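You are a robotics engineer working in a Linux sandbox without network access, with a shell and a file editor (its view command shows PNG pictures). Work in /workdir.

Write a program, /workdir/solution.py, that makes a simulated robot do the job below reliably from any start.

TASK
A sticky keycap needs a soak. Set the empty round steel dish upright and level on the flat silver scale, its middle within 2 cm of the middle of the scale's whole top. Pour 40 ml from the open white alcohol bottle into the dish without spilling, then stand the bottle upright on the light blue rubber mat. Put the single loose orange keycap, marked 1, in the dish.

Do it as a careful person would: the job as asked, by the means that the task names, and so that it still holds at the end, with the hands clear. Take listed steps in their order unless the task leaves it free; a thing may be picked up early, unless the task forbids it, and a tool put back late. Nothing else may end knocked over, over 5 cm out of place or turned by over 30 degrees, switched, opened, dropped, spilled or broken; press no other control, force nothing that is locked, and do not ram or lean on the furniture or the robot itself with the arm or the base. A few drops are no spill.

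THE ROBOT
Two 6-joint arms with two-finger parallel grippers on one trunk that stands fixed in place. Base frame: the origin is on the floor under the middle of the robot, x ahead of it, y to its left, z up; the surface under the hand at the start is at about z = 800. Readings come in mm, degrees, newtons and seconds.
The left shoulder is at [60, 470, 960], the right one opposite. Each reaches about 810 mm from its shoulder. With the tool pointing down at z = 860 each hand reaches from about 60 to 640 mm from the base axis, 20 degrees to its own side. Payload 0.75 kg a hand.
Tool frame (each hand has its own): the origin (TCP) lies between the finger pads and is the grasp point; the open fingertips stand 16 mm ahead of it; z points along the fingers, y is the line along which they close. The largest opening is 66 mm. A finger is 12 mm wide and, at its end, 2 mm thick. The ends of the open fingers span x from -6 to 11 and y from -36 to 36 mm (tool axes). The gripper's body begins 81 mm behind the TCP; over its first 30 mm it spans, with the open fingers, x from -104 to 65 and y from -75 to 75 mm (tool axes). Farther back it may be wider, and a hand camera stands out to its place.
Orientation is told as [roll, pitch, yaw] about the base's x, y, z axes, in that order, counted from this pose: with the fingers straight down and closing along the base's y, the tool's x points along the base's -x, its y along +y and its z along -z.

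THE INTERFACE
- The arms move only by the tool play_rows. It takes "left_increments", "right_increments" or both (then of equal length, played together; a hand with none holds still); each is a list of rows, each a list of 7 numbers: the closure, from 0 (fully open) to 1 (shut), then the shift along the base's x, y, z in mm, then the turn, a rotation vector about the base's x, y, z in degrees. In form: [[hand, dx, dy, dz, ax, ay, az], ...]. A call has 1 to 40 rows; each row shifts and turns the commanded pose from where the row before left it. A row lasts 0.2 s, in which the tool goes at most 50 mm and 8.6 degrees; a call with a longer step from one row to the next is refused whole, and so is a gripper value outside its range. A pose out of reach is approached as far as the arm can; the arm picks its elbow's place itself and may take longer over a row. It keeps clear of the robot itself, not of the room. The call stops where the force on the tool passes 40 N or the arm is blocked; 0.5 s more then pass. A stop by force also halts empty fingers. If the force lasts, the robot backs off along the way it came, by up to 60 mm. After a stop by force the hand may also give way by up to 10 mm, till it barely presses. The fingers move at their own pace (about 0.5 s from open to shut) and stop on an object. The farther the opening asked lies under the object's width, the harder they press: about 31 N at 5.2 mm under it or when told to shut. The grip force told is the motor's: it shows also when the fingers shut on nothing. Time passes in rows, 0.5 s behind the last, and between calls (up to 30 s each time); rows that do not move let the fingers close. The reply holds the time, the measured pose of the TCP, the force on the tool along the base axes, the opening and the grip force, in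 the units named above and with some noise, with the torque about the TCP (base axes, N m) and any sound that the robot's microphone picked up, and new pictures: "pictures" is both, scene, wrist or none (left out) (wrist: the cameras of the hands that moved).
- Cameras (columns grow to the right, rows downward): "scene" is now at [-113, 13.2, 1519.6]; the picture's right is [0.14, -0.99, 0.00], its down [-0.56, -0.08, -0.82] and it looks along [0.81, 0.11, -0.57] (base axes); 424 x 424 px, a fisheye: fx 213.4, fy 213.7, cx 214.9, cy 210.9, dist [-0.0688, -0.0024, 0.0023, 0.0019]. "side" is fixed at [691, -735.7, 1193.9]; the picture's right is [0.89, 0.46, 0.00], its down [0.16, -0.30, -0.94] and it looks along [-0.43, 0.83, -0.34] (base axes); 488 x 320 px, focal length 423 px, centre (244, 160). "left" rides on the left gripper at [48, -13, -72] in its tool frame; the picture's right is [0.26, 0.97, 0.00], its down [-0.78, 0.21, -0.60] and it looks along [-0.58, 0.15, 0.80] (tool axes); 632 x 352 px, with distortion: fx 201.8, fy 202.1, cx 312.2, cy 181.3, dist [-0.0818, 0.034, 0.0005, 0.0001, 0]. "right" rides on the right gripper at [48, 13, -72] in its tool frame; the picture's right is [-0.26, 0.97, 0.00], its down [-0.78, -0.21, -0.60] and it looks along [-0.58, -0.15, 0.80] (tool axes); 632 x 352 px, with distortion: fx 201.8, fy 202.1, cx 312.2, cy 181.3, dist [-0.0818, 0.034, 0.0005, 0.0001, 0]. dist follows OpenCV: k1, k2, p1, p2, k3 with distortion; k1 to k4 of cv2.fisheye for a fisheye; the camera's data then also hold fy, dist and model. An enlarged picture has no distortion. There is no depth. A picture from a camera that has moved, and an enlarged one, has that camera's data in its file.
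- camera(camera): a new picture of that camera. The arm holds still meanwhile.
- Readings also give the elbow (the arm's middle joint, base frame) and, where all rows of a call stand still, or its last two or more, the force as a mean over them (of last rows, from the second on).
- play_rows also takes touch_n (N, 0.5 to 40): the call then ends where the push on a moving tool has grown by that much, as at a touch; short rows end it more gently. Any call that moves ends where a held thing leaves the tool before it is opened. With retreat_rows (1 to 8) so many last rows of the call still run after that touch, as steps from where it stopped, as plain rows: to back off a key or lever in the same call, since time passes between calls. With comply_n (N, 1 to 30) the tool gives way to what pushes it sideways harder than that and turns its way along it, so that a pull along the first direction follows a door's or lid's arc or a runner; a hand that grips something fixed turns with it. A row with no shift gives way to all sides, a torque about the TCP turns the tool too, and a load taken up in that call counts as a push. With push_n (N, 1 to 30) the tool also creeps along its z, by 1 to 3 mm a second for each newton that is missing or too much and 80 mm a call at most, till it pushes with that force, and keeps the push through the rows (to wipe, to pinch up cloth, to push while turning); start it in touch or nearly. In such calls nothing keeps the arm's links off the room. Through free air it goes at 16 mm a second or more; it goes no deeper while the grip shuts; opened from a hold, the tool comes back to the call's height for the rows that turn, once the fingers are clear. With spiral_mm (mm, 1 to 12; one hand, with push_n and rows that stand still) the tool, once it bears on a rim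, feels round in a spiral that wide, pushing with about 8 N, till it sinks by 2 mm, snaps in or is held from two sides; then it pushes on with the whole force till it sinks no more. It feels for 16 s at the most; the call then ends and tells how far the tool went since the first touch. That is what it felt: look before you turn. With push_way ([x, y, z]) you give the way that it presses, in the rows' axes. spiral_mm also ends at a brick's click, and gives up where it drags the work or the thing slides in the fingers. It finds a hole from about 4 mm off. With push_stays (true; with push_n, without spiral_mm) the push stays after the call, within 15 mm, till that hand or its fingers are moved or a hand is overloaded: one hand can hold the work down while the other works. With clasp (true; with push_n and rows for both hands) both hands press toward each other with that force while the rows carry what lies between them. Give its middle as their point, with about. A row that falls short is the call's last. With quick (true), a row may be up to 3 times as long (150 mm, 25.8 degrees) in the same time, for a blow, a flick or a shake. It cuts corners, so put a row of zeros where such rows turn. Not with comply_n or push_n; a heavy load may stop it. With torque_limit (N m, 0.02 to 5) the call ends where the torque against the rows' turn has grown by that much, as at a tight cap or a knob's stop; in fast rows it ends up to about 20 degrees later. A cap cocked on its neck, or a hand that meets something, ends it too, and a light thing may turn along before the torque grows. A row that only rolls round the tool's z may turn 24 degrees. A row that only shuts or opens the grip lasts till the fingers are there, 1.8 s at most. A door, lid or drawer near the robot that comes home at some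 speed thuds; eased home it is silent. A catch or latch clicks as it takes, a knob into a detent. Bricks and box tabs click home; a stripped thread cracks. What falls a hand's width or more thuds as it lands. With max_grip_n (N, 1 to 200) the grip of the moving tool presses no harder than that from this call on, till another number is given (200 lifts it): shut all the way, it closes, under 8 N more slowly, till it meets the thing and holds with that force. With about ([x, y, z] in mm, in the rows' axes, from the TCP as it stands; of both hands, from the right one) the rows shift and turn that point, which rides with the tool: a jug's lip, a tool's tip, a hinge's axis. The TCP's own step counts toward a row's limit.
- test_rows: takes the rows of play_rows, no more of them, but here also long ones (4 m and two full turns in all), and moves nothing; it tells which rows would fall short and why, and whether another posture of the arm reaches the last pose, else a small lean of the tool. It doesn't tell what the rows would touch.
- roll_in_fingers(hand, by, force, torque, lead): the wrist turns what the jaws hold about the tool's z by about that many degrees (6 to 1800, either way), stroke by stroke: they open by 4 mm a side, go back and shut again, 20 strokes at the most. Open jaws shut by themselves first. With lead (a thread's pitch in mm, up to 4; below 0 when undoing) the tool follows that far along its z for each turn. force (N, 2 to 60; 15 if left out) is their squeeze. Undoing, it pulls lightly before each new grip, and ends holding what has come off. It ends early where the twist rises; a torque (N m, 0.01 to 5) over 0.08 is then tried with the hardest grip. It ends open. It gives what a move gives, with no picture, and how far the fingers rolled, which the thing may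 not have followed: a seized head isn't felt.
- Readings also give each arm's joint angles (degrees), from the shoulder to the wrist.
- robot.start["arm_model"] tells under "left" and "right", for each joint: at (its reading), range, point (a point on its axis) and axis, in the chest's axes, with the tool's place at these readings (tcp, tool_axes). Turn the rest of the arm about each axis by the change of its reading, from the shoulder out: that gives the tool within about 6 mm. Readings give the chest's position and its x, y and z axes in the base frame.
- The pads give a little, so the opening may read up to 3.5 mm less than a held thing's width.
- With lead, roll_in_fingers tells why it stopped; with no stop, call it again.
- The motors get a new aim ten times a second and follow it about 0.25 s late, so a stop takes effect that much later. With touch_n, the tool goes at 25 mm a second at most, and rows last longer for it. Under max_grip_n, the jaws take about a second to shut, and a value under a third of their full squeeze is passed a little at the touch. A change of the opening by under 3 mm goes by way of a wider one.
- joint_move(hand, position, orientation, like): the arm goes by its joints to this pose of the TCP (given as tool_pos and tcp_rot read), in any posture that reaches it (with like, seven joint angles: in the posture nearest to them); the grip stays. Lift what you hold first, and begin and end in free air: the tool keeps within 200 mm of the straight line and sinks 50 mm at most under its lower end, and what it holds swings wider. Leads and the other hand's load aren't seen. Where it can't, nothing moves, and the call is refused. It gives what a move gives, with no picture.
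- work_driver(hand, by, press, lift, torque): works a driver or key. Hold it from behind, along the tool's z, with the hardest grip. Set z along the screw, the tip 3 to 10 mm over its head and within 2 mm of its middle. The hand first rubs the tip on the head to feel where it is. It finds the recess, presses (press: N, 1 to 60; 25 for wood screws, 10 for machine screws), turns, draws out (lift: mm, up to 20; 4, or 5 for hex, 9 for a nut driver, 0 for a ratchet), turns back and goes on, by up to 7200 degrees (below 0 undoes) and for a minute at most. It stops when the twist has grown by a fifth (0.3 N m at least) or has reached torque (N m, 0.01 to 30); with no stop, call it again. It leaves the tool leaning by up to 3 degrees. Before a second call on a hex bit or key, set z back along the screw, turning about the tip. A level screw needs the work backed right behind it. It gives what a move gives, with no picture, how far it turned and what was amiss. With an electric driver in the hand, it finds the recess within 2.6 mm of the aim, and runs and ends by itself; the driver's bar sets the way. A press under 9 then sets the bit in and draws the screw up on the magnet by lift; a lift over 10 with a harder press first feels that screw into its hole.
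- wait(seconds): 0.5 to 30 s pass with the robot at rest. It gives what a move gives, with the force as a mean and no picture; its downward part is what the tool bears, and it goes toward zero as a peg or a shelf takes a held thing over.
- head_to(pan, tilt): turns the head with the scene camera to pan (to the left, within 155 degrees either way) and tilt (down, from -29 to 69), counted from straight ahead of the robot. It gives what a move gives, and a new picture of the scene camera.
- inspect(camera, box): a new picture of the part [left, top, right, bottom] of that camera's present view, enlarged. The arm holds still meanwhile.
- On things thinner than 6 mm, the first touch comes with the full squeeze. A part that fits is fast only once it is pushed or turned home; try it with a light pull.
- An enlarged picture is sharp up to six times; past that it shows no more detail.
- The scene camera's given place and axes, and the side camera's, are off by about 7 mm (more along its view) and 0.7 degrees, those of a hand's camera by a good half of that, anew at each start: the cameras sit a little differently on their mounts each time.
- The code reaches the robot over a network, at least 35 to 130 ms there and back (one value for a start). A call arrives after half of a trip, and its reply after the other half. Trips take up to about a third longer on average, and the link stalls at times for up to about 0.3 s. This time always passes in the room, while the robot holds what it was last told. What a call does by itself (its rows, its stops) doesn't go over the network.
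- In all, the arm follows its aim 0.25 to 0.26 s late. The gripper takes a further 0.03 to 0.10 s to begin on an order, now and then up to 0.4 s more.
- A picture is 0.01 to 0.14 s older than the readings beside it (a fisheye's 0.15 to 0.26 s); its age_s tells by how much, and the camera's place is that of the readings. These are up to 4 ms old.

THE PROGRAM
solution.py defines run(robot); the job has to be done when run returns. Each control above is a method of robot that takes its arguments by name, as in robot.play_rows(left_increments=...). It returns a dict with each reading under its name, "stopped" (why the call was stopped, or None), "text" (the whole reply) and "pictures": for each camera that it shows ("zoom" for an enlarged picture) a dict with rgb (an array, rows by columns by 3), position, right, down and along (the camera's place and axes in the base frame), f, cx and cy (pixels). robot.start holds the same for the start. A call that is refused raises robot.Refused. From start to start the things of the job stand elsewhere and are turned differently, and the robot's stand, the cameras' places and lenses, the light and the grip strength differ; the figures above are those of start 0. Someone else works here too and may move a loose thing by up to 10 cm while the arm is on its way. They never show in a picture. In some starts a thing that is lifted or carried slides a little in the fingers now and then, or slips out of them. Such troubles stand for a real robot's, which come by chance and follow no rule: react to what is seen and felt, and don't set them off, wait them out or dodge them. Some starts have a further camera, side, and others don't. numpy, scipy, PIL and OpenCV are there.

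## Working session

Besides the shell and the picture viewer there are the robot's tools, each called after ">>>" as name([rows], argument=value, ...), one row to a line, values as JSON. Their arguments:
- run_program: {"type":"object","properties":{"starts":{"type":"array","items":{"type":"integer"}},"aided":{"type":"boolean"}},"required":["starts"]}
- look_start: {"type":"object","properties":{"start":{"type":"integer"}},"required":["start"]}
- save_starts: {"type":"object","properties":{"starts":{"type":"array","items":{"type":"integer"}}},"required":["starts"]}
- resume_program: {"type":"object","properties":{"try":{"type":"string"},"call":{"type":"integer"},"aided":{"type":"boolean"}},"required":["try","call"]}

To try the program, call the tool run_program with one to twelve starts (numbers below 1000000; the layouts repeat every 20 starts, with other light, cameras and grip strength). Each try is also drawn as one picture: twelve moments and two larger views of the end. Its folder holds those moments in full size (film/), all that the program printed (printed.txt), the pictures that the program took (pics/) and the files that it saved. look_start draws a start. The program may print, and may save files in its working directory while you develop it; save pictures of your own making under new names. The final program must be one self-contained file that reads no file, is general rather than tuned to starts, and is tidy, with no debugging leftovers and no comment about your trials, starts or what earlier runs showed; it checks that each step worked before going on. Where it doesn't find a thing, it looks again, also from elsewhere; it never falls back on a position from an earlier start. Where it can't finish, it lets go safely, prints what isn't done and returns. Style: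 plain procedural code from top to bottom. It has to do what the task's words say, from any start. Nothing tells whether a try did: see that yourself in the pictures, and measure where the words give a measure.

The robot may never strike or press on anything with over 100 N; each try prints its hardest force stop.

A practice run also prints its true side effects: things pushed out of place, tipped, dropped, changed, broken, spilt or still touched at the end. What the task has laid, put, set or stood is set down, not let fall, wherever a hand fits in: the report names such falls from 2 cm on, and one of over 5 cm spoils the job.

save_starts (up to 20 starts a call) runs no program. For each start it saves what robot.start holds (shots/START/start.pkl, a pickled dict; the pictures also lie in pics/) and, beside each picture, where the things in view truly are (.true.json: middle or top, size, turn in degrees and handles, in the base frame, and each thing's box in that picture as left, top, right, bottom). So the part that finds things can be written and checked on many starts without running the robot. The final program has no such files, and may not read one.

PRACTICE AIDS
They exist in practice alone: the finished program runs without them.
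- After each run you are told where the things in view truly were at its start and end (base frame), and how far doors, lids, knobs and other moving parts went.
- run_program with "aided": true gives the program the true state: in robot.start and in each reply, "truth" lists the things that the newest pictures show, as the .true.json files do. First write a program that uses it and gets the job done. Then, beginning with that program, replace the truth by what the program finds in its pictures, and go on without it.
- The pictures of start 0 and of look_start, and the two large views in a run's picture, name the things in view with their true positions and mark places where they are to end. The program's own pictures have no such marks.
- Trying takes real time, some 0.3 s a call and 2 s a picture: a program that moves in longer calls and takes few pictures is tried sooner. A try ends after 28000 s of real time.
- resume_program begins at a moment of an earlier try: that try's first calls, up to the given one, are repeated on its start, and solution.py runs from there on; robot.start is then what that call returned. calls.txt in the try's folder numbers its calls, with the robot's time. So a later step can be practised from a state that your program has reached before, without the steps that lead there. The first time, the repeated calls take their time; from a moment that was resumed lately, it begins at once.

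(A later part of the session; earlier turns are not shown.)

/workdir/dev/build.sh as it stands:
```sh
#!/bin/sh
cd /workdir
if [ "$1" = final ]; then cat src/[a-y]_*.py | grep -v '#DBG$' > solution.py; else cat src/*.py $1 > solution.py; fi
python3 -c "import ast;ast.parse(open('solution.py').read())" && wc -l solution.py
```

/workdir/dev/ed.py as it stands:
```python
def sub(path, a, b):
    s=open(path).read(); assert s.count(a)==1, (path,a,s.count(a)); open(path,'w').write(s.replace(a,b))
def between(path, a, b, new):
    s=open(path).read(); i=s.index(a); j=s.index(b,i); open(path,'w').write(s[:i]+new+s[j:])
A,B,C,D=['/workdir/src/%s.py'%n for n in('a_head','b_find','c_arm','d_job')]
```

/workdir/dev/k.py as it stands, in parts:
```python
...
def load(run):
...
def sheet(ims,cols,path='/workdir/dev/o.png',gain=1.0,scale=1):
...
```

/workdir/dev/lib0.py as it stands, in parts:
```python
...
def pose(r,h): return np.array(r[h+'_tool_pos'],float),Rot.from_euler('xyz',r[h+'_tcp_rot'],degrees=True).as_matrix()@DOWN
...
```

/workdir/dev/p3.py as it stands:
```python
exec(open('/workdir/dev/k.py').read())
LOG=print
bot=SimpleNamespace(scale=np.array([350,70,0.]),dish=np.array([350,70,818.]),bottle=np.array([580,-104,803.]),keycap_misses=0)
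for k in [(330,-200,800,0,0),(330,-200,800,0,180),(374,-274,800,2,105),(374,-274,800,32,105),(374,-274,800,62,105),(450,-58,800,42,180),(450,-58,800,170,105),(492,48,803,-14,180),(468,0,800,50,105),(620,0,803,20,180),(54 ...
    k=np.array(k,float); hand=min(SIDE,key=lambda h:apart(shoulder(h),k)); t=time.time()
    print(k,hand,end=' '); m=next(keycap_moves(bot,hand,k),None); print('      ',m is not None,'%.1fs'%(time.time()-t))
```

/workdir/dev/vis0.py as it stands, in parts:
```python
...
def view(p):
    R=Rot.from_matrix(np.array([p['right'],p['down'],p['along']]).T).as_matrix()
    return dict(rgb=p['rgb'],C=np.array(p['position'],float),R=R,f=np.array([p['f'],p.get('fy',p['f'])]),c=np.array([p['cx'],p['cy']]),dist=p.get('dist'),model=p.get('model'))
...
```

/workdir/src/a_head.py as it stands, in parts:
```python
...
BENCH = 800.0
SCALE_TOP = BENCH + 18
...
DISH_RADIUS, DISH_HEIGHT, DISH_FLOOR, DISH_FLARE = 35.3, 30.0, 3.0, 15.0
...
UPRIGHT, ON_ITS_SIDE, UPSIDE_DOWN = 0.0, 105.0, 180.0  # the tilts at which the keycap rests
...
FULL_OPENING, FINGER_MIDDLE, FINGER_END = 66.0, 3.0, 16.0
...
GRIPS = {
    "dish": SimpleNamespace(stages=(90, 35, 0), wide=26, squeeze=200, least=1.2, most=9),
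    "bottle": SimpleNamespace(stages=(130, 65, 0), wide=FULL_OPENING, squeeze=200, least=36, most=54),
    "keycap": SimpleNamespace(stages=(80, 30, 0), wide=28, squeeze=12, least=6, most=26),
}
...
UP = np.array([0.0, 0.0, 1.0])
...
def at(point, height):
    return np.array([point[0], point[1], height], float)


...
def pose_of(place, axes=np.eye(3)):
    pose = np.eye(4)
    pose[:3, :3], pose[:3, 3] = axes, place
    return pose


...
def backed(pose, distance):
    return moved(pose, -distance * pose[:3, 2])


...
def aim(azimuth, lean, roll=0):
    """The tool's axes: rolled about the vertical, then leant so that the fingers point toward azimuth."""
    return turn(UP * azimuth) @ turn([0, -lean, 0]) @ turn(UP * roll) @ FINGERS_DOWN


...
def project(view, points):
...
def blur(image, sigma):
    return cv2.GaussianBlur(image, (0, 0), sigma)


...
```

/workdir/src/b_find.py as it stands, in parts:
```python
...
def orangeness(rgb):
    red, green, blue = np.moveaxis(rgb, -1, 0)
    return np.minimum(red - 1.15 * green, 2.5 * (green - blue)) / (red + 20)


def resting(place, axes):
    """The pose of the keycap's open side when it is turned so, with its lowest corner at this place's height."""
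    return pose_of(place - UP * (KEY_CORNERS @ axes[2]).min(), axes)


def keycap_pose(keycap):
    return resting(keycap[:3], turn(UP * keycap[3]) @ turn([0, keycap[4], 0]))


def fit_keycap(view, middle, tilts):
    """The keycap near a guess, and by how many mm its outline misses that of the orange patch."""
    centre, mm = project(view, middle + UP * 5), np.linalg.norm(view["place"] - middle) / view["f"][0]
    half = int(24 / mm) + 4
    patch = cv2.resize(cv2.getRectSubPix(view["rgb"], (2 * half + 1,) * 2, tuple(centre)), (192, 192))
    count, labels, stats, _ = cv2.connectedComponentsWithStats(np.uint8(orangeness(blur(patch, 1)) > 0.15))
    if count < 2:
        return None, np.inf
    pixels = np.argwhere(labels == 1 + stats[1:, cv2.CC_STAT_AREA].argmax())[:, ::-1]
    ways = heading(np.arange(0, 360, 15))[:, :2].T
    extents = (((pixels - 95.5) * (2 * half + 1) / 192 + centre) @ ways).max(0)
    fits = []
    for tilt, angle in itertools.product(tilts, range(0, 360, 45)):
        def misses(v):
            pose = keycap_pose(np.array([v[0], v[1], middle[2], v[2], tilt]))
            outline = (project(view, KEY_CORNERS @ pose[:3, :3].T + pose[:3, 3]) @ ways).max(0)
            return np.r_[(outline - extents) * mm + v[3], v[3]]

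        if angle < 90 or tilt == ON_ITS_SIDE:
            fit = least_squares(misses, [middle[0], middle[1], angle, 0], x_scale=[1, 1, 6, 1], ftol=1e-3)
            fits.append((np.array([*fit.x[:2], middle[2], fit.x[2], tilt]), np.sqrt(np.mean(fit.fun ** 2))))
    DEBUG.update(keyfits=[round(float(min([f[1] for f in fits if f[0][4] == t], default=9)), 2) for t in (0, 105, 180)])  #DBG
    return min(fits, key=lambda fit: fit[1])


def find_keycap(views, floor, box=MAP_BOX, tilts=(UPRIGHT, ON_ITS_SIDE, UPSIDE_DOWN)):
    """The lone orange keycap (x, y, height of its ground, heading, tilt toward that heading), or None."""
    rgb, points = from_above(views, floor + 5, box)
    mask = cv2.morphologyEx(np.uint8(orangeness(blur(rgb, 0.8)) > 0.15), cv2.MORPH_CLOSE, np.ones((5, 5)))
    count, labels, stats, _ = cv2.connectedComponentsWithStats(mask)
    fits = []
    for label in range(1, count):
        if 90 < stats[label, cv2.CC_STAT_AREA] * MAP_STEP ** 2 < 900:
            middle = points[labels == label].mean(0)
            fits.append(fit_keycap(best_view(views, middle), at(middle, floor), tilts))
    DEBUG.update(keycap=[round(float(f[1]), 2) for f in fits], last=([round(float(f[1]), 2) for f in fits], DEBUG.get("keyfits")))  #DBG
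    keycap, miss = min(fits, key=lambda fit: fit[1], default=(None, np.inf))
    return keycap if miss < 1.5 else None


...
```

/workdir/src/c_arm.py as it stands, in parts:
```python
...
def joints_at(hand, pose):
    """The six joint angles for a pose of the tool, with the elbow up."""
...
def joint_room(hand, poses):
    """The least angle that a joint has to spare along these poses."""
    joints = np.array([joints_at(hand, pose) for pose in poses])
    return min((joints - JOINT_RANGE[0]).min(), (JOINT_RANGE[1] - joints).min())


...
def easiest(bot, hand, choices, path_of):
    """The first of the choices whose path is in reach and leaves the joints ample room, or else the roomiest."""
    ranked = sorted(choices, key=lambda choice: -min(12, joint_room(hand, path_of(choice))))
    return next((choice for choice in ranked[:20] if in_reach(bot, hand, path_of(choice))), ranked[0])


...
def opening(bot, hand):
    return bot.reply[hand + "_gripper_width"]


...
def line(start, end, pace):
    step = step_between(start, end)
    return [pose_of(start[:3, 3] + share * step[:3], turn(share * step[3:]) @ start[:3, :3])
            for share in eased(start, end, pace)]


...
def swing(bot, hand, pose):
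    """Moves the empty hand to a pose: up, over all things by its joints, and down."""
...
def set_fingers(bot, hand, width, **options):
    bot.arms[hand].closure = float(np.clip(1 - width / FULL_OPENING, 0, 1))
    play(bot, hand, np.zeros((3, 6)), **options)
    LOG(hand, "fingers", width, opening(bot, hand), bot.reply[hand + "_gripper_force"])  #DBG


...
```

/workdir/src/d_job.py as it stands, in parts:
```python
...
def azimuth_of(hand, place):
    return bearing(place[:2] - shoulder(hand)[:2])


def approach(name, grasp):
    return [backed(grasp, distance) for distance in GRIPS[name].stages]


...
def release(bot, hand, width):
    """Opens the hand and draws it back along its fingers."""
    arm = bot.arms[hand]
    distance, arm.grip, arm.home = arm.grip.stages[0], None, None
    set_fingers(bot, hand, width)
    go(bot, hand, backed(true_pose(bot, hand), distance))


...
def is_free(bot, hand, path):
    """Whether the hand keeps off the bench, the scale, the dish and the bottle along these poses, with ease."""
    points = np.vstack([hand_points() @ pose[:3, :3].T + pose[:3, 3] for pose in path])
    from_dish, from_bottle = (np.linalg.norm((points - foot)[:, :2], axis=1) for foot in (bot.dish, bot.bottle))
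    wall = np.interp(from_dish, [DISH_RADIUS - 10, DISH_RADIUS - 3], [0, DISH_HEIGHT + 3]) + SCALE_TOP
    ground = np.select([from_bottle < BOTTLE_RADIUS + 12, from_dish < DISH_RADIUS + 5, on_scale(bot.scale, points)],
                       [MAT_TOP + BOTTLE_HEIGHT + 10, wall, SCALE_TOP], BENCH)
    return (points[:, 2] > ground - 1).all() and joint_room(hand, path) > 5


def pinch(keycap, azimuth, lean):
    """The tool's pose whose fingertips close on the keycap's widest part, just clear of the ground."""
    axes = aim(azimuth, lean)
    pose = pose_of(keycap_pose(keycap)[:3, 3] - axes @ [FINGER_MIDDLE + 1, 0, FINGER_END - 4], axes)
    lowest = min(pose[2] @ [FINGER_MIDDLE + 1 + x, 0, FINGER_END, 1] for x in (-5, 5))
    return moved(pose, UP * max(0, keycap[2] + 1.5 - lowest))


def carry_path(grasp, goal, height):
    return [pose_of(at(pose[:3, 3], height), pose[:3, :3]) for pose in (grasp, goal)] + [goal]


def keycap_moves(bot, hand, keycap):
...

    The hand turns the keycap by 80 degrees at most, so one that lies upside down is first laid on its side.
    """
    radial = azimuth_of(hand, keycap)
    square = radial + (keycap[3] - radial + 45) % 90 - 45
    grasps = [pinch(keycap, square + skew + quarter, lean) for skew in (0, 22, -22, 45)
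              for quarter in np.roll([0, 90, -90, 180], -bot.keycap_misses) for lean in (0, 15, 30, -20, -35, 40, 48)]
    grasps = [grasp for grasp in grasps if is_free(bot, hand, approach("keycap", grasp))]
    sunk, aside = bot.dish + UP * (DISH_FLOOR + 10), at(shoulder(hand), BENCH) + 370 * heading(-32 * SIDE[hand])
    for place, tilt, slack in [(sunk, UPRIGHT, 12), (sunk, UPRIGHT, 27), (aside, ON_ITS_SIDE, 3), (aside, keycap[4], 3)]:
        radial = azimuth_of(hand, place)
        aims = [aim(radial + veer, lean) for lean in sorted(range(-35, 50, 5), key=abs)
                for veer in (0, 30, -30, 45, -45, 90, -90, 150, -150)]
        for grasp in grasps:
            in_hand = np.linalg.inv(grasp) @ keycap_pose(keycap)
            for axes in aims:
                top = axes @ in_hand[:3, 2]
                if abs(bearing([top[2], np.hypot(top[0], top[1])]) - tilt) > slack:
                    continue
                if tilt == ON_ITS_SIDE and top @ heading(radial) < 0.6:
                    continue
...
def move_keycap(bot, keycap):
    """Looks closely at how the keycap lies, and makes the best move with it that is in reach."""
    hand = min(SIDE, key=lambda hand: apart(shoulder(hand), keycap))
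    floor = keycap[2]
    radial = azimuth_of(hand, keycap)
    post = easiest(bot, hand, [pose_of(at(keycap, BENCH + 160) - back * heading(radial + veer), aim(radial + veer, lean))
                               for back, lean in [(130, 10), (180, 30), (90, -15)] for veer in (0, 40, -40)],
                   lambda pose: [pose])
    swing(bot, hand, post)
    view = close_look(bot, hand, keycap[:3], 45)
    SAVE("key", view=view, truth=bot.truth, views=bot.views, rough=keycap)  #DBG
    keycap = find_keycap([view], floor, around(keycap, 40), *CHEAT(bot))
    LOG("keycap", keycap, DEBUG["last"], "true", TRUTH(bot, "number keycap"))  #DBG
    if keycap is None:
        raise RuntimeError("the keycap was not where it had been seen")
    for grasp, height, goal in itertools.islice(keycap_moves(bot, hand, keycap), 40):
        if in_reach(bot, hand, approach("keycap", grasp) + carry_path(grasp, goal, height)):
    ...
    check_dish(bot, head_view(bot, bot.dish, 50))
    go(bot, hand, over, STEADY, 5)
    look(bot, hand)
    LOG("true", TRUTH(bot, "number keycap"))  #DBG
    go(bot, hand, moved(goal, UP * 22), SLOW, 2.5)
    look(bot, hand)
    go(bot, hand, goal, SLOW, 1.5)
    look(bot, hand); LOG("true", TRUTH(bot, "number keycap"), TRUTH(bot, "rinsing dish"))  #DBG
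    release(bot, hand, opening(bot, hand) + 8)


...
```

View /workdir/dev/o.png

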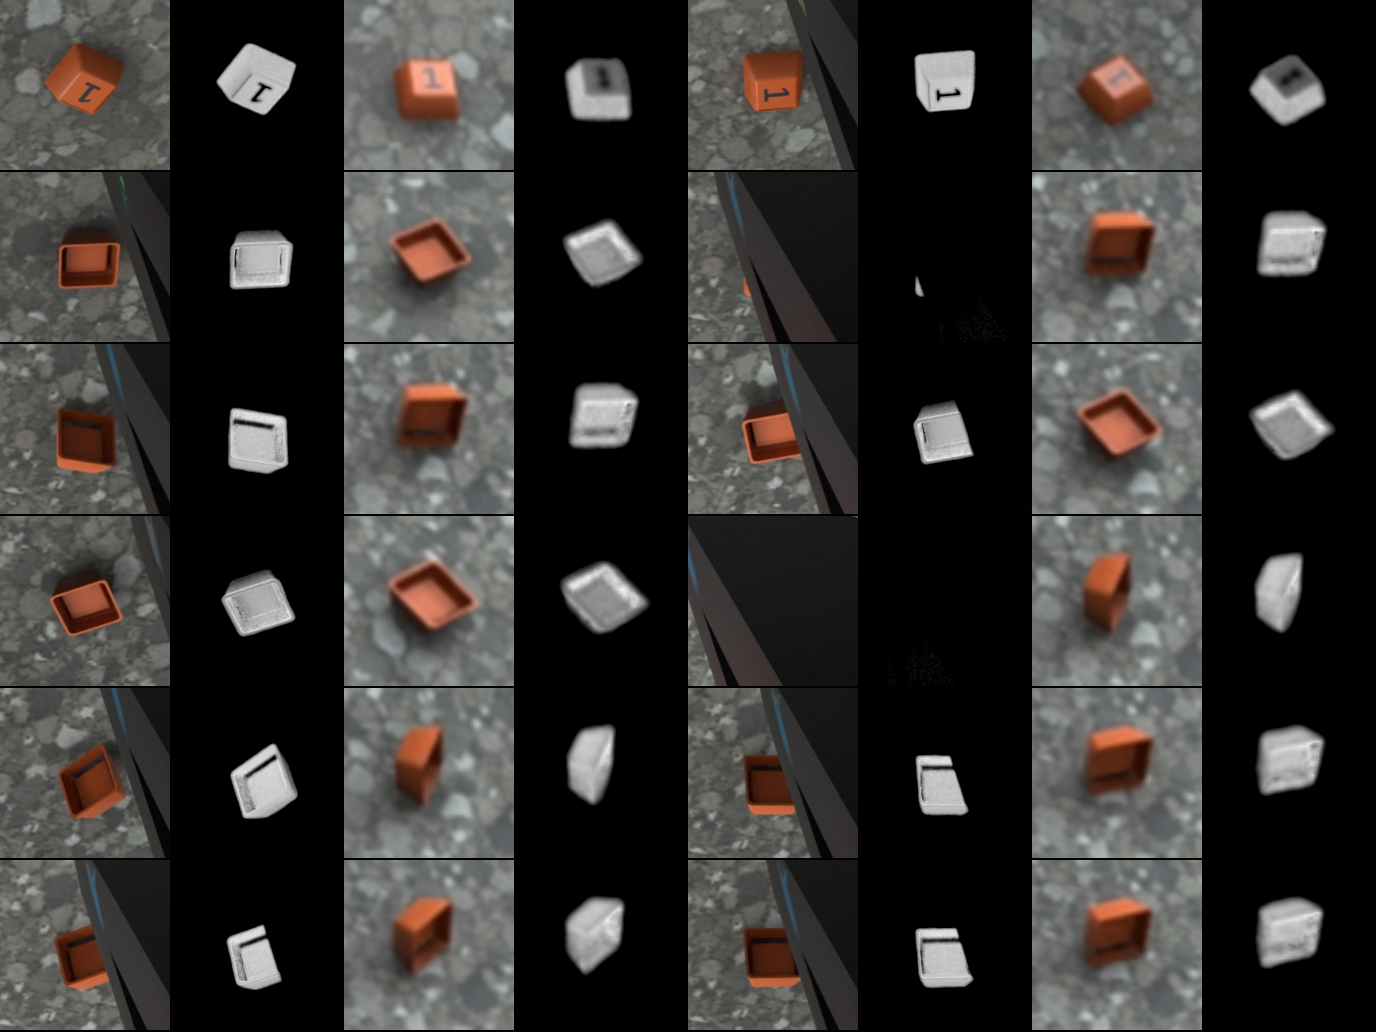

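```bash
cd /workdir && cat > dev/p4.py <<'E'
exec(open('/workdir/dev/k.py').read())
bot=SimpleNamespace(scale=np.array([350,70,0.]),dish=np.array([350,70,818.]),bottle=np.array([580,-104,803.]),keycap_misses=0)
k=np.array([374,-274,800,32,105.]); hand='right'
g=pinch(k,32,-35); print(is_free(bot,hand,approach('keycap',g)), joint_room(hand,approach('keycap',g)))
ih=np.linalg.inv(g)@keycap_pose(k); print(ih)
for veer in (0,30,-30):
  for lean in (40,45,50):
    axes=aim(azimuth_of(hand,bot.dish)+veer,lean)
    goal=resting(bot.dish+UP*13+14*at(axes[:,2],0),axes@ih[:3,:3])@np.linalg.inv(ih)
    path=carry_path(g,goal,888)
    print(veer,lean,np.degrees(np.arccos((axes@ih[:3,2])[2])),is_free(bot,hand,[goal]),joint_room(hand,[goal]),joint_room(hand,line(*path[:2],80)),goal[:3,3],joints_at(hand,goal))
E
python3 dev/p4.py
```

```text
True 17.58031993827919
[[-0.3  0.  -0.9  4. ]
 [-0.   1.   0.   0. ]
 [ 0.9  0.  -0.3 12. ]
 [ 0.   0.   0.   1. ]]
0 40 30.000000000000004 False 16.383474857897202 21.91367840865972 [352.1  73.8 847.3] [61.8 38.5 83.1  0.  18.4 -0. ]
0 45 24.99999999999999 False 7.755034932903779 13.40870947571556 [352.   73.7 846.1] [61.8 37.8 87.5  0.   9.8  0. ]
0 50 19.999999999999993 False -0.8117432924036783 4.970897115314785 [351.9  73.6 844.9] [61.8 37.6 91.2 -0.   1.2  0. ]
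30 40 30.000000000000004 False 27.95156401267296 25.752821078638505 [349.9  74.3 847.3] [ 54.8  42.   76.3  41.9  35.4 -66.2]
30 45 24.99999999999999 False 28.45092278282837 25.856863085641294 [349.9  74.2 846.1] [ 53.9  41.5  80.1  54.6  32.2 -78.8]
30 50 19.999999999999993 False 28.465309469115837 25.751145379180542 [349.9  74.1 844.9] [ 53.   41.5  83.4  68.9  30.9 -93. ]
-30 40 30.000000000000004 False 27.95156401267296 26.542419941715963 [353.7  72.3 847.3] [ 68.8  42.   76.3 -41.9  35.4  66.2]
-30 45 24.99999999999999 False 28.45092278282837 26.324402255295865 [353.6  72.2 846.1] [ 69.7  41.5  80.1 -54.6  32.2  78.8]
-30 50 19.999999999999993 False 28.465309469115837 26.466137463642553 [353.5  72.2 844.9] [ 70.5  41.5  83.4 -68.9  30.9  93. ]
```

```bash
cd /workdir && python3 - <<'E'
exec(open('/workdir/dev/ed.py').read())
sub(D,'''    wall = np.interp(from_dish, [DISH_RADIUS - 10, DISH_RADIUS - 3], [0, DISH_HEIGHT + 3]) + SCALE_TOP''','''    wall = SCALE_TOP + np.interp(from_dish, [DISH_RADIUS - 10, DISH_RADIUS - 2], [0, DISH_HEIGHT + 2])''')
sub(D,'(DISH_FLOOR + 10), at(','(DISH_FLOOR + 12), at(')
sub(D,'[(sunk, UPRIGHT, 12), (sunk, UPRIGHT, 27), (aside','[(sunk, UPRIGHT, 16), (sunk, UPRIGHT, 36), (aside')
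sub(D,'''        aims = [aim(radial + veer, lean) for lean in sorted(range(-35, 50, 5), key=abs)
                for veer in (0, 30, -30, 45, -45, 90, -90, 150, -150)]''','''        aims = [aim(radial + veer, lean) for veer in (0, 30, -30, 45, -45, 90, -90, 150, -150)
                for lean in sorted(range(-35, 50, 5), key=abs)]''')
between(D,'''    post = easiest(bot, hand, [pose_of(at(keycap, BENCH + 160)''','    swing(bot, hand, post)','''    post = easiest(bot, hand, [backed(pose_of(keycap[:3], aim(radial + veer, lean)), 200)
                               for lean in (30, 20, 42, 10) for veer in (0, 40, -40)], lambda pose: [pose])
    set_fingers(bot, hand, FULL_OPENING)
''')
sub(D,'    release(bot, hand, opening(bot, hand) + 8)','    release(bot, hand, GRIPS["keycap"].wide)')
sub(B,'orangeness(blur(patch, 1)) > 0.15','orangeness(blur(patch, 1)) > 0.06')
sub(B,'orangeness(blur(rgb, 0.8)) > 0.15','orangeness(blur(rgb, 0.8)) > 0.1')
E
python3 dev/p3.py | tr '\n' ' ' | sed 's/s \[/s\n[/g' | sed -E 's/([0-9]\.[0-9])[0-9]+/\1/g' | cut -c1-170; dev/build.sh dev/x_drop.py
```

```text
[ 330. -200.  800.    0.    0.] right plan [350.  70. 833.] 0.0 grasp -0.0 -0.0 goal 61.7 14.9 888.0 100        True 0.1s
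[ 330. -200.  800.    0.  180.] right plan [ 373.8 -273.9  800. ] 105.0 grasp -0.0 -35.0 goal 62.0 39.9 888.0 100        True 0.2s
[ 374. -274.  800.    2.  105.] right plan [350.  70. 833.] 0.0 grasp 2.0 -35.0 goal 61.7 35.0 888.0 102        True 0.1s
[ 374. -274.  800.   32.  105.] right plan [350.  70. 833.] 0.0 grasp 32.0 -35.0 goal 61.7 35.0 888.0 100        True 0.1s
[ 374. -274.  800.   62.  105.] right plan [350.  70. 833.] 0.0 grasp 62.0 -35.0 goal 61.7 35.0 888.0 102        True 0.1s
[450. -58. 800.  42. 180.] right plan [ 373.8 -273.9  800. ] 105.0 grasp 42.0 39.9 goal -178.0 -35.0 888.0 41        True 0.1s
[450. -58. 800. 170. 105.] right plan [350.  70. 833.] 0.0 grasp -10.0 39.9 goal -88.2 -29.9 888.0 45        True 0.2s
[492.  48. 803. -14. 180.] left plan [373.8 273.9 800. ] 105.0 grasp -14.0 39.9 goal 117.9 -35.0 888.0 28        True 0.1s
[468.   0. 800.  50. 105.] left        False 0.0s
[620.   0. 803.  20. 180.] left plan [373.8 273.9 800. ] 105.0 grasp -48.0 48.0 goal 118.0 -25.0 888.0 2        True 0.1s
[ 540. -104.  803.   30.    0.] right        False 0.0s
[355.  75. 821.  20. 180.] left plan [373.8 273.9 800. ] 180.0 grasp 20.0 14.9 goal -32.0 14.9 888.0 12        True 0.1s
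[365.  60. 821.  20. 105.] left        False 0.0s
[300.  20. 818.  20. 180.] left plan [373.8 273.9 800. ] 105.0 grasp 19.9 39.9 goal 118.0 -35.0 888.0 54        True 0.1s
[ 250. -400.  800.   10.    0.] right plan [350.  70. 833.] 0.0 grasp 10.0 -0.0 goal 61.7 14.9 888.0 95        True 0.1s 
1340 solution.py
```

>>> resume_program(try="016_start61", call=275, aided=true)

```text
start 61: the program ran to its end; ended at 851 s after 371 calls; force stops 0; side effects: none; picture: runs/023_start61/film.png
truly, at the start (base frame, mm): rinsing dish middle [251.0, 324.0, 815.0], turned 137.0 degrees; parts scale pan top [368.0, 120.0, 818.0], turned -90.0 degrees; alcohol bottle middle [260.0, -81.0, 864.0], turned -117.0 degrees; silicone mat middle [589.0, 18.0, 801.0], turned 88.0 degrees; number keycap middle [330.0, -150.0, 804.0], turned -90.0 degrees; dish top [251.0, 324.0, 804.0], turned 137.0 degrees; parts scale tare button middle [264.0, 65.0, 819.0], slid to -0.0 (shut 0.0, open 2.0); parts scale middle [350.0, 120.0, 809.0], turned -90.0 degrees; iron lead middle [677.0, 332.0, 807.0]; lid middle [630.0, 490.0, 808.0], turned -90.0 degrees; green row board middle [585.0, -52.0, 805.0], turned 90.0 degrees; pair of tweezers middle [600.0, -163.0, 804.0], turned -6.0 degrees; board brush middle [667.0, 63.0, 807.0], turned 93.0 degrees; leg middle [592.0, -167.0, 804.0], turned to -0.0 degrees (shut 0.0, open 4.0); lid middle [720.0, 490.0, 845.0], turned -90.0 degrees; flux jar middle [720.0, 490.0, 824.0], turned -90.0 degrees
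truly, at the end (base frame, mm): rinsing dish middle [348.0, 121.0, 833.0], turned 126.0 degrees; parts scale pan top [368.0, 120.0, 818.0], turned -90.0 degrees; alcohol bottle middle [519.0, -91.0, 867.0], turned -152.0 degrees; silicone mat middle [589.0, 18.0, 801.0], turned 88.0 degrees; number keycap middle [353.0, 127.0, 826.0], turned 159.0 degrees; dish top [348.0, 121.0, 822.0], turned 126.0 degrees
truly, parts that move: parts scale tare button slides from 0 (shut) to 2 (open) mm: -0 at the start, -0 to -0 on the way, -0 at the end; leg turns from 0 (shut) to 4 (open) degrees: -0 at the start, -0 to -0 on the way, -0 at the end; solder spool turns from 0 (shut) to 360 (open) degrees: 0 at the start, 0 to 0 on the way, 0 at the end
```

```bash
cd /workdir; grep -E "ROUND|^keycap|^plan|DROP|TROUBLE|^test" runs/023_start61/log.txt | cut -c1-150 | head -60; grep "^true" runs/023_start61/log.txt | tail -3
```

```text
ROUND 0 [([330.0, -150.0, 804.0], 0, -90.0)]
keycap [ 335.5 -148.   800.     0.1    0. ] ([0.26], [0.26, 9.0, 9.0]) true ([330.0, -150.0, 804.0], 0, [800.0, 809.0])
plan [354.9 122.3 833. ] 0.00 grasp 90.09 15.00 goal 63.53 30.00 888.00 91
DROP from [ 337.8 -162.7  888. ]
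ROUND 1 [([343.0, -39.0, 804.0], 180, 84.0)]
keycap [349.  -37.5 800.   -5.3 180. ] ([0.22], [9.0, 9.0, 0.22]) true ([343.0, -39.0, 804.0], 180, [800.0, 809.0])
plan [ 373.8 -273.9  800. ] 105.00 grasp 84.67 40.00 goal -178.00 -35.00 888.00 62
ROUND 2 [([381.0, -277.0, 808.0], 105, 162.0)]
keycap [ 382.2 -273.2  800.   -17.4  105. ] ([0.31], [9.0, 0.31, 9.0]) true ([381.0, -277.0, 808.0], 105, [798.0, 817.0])
plan [354.9 122.3 833. ] 0.00 grasp 162.62 40.00 goal -146.47 -30.00 888.00 100
TROUBLE the keycap was not where it had been seen
ROUND 3 [([381.0, -277.0, 808.0], 105, 162.0)]
keycap [ 382.1 -273.2  800.   -16.9  105. ] ([0.34], [9.0, 0.34, 9.0]) true ([381.0, -277.0, 808.0], 105, [798.0, 817.0])
plan [354.9 122.3 833. ] 0.00 grasp 163.14 40.00 goal -146.47 -30.00 888.00 100
TROUBLE the keycap was not where it had been seen
ROUND 4 [([381.0, -277.0, 808.0], 105, 162.0)]
keycap [ 382.1 -273.3  800.   341.   105. ] ([0.35], [9.0, 0.35, 9.0]) true ([381.0, -277.0, 808.0], 105, [798.0, 817.0])
plan [354.9 122.3 833. ] 0.00 grasp -18.97 -35.00 goal 63.53 35.00 970.00 101
DROP from [ 376.7 -116.3  882.2]
ROUND 5 [([368.0, -5.0, 804.0], 180, -152.0)]
keycap [374.1  -2.8 800.   27.  180. ] ([0.26], [9.0, 9.0, 0.26]) true ([368.0, -5.0, 804.0], 180, [800.0, 809.0])
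plan [ 373.8 -273.9  800. ] 105.00 grasp 26.96 40.00 goal -178.00 -35.00 888.00 53
ROUND 6 [([378.0, -279.0, 808.0], 105, -16.0)]
keycap [ 378.9 -275.9  800.   344.9  105. ] ([0.29], [9.0, 0.29, 9.0]) true ([378.0, -279.0, 808.0], 105, [798.0, 817.0])
plan [354.9 122.3 833. ] 0.00 grasp 164.90 40.00 goal -146.47 -30.00 888.00 100
TROUBLE the keycap was not where it had been seen
ROUND 7 [([378.0, -279.0, 808.0], 105, -16.0)]
keycap [ 378.8 -276.   800.   -14.7  105. ] ([0.29], [9.0, 0.29, 9.0]) true ([378.0, -279.0, 808.0], 105, [798.0, 817.0])
plan [354.9 122.3 833. ] 0.00 grasp 165.31 40.00 goal -146.47 -30.00 888.00 100
TROUBLE the keycap was not where it had been seen
ROUND 8 [([378.0, -279.0, 808.0], 105, -16.0)]
keycap [ 378.8 -276.   800.   -14.7  105. ] ([0.32], [9.0, 0.32, 9.0]) true ([378.0, -279.0, 808.0], 105, [798.0, 817.0])
plan [354.9 122.3 833. ] 0.00 grasp -14.67 -35.00 goal 63.53 35.00 970.00 100
DROP from [ 381.6 -193.2  887.8]
ROUND 9 [([401.0, -228.0, 804.0], 0, 88.0)]
keycap [ 406.2 -226.4  800.    -1.6    0. ] ([0.3], [0.3, 9.0, 9.0]) true ([401.0, -228.0, 804.0], 0, [800.0, 809.0])
plan [354.9 122.3 833. ] 0.00 grasp -1.59 15.00 goal 63.53 30.00 888.00 94
ROUND 10 [([353.0, 127.0, 826.0], 0, 159.0)]
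true ([403.0, -230.0, 879.0], 7, [873.0, 884.0])
true ([353.0, 126.0, 872.0], 16, [865.0, 880.0])
true ([349.0, 128.0, 843.0], 16, [836.0, 851.0]) ([348.0, 121.0, 833.0], 0, [818.0, 849.0])
```

```bash
cd /workdir && awk '/ROUND 2/{f=1} /ROUND 3/{f=0} f' runs/023_start61/log.txt | grep -v "^swing" | cut -c1-170 | sed -n 8,18p; grep -c LOST runs/023_start61/log.txt runs/022_start52/log.txt; grep -B1 LOST runs/023_start61/log.txt runs/022_start52/log.txt | grep " t " | sed -E 's/.*to (\[[^]]*\]).* j (\[[^]]*\]).*/\1 \2/' | head -30
```

```text
plan [354.9 122.3 833. ] 0.00 grasp 162.62 40.00 goal -146.47 -30.00 888.00 100
right fingers 28 30.00 0.10
right t 428.70 rows 41 to [ 435.7 -289.9  881.7] miss [ 0.3  0.6 -0.2 -0.4  0.6  0. ] F [6.4 0.6 4.9] j [  16.   39.   74.   21.  101. -152.] w 28.50 
right look [-0.8 -0.5 -0.4 -1.8 -0.3  0.1] offset [ 4.7  2.2 -1.6] [-1.2  0.6  3.5]
take keycap 0 [ 382.2 -273.2  800.   -17.4  105. ] [ 381.8 -273.2  800.   -17.1  105. ] ([0.37], [9.0, 0.37, 9.0])
right t 431.80 rows 5 to [ 404.7 -280.3  843.4] miss [ 1.9 -1.3  2.  -0.1 -0.2  0. ] F [17.8  5.1 -4.8] j [  17.   38.   84.   23.   92. -155.] w 28.50 
right look [-0.1 -0.4  0.1  0.  -0.   0.1] offset [ 4.5  1.7 -1.5] [-1.2  0.6  3.4]
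take keycap 1 [ 381.8 -273.2  800.   -17.1  105. ] [ 382.1 -273.1  800.   339.5  105. ] ([0.26], [9.0, 0.26, 9.0])
right t 434.70 rows 4 to [ 386.5 -274.5  820.5] miss [-1.2 -1.2  0.7  0.2 -0.1  0. ] F [9.6 2.1 2.2] j [  19.   38.   89.   24.   87. -156.] w 28.50 
right t 435.90 rows 2 to [ 386.5 -274.5  820.5] miss [-1.9 -0.5 -0.8  0.1  0.1  0.1] F [-12.9  -5.4   4.3] j [  19.   38.   89.   24.   87. -156.] w 28.50 
right t 437.10 rows 2 to [ 386.5 -274.5  820.5] miss [ 1.4  1.5 -0.7 -0.   0.1 -0. ] F [-17.2  -6.2   2.9] j [  19.   38.   89.   24.   87. -156.] w 28.50 
runs/023_start61/log.txt:0
runs/022_start52/log.txt:0
```

```bash
cd /workdir && awk '/ROUND 2/{f=1} /ROUND 3/{f=0} f' runs/023_start61/log.txt | grep -v "^swing" | cut -c1-170 | sed -n 19,24p; cat > dev/k7.py <<'E'
exec(open('/workdir/dev/k.py').read())
ims=[]
for run in sys.argv[1:]:
  for r in load(run):
    if r.tag=='look' and r.pose[2,3]<828:
        T=[t for t in r.truth if 'keycap' in t['name']]
        c=project(r.view,r.pose[:3]@[3,0,12,1])
        c=cv2.resize(cv2.getRectSubPix(r.view['rgb'],(110,80),tuple(c)),None,fx=2.1,fy=2.1); ims.append(c*1.4)
sheet(ims,6)
E
python3 dev/k7.py 023 022
```

```text
right t 438.30 rows 2 to [ 386.5 -274.5  820.5] miss [0.  0.7 0.2 0.  0.  0.1] F [16.6  6.  -5.8] j [  19.   38.   89.   24.   87. -156.] w 28.50 
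right look [-0.2 -0.1 -0.   0.1  0.   0. ] offset [ 4.4  1.6 -1.5] [-1.2  0.5  3.3]
take keycap 2 [ 382.1 -273.1  800.   339.5  105. ] None ([], [9.0, 0.26, 9.0])
TROUBLE the keycap was not where it had been seen
left t 441.50 rows 6 to [ 250.  480. 1120.] miss [-3.5  0.   1.4  0.  -0.5  0.1] F [ 9.5 -1.2  8.8] j [  3. -31. 107.  -0. 104.   3.] w 66.00 
right fingers 28 28.50 0.00
```

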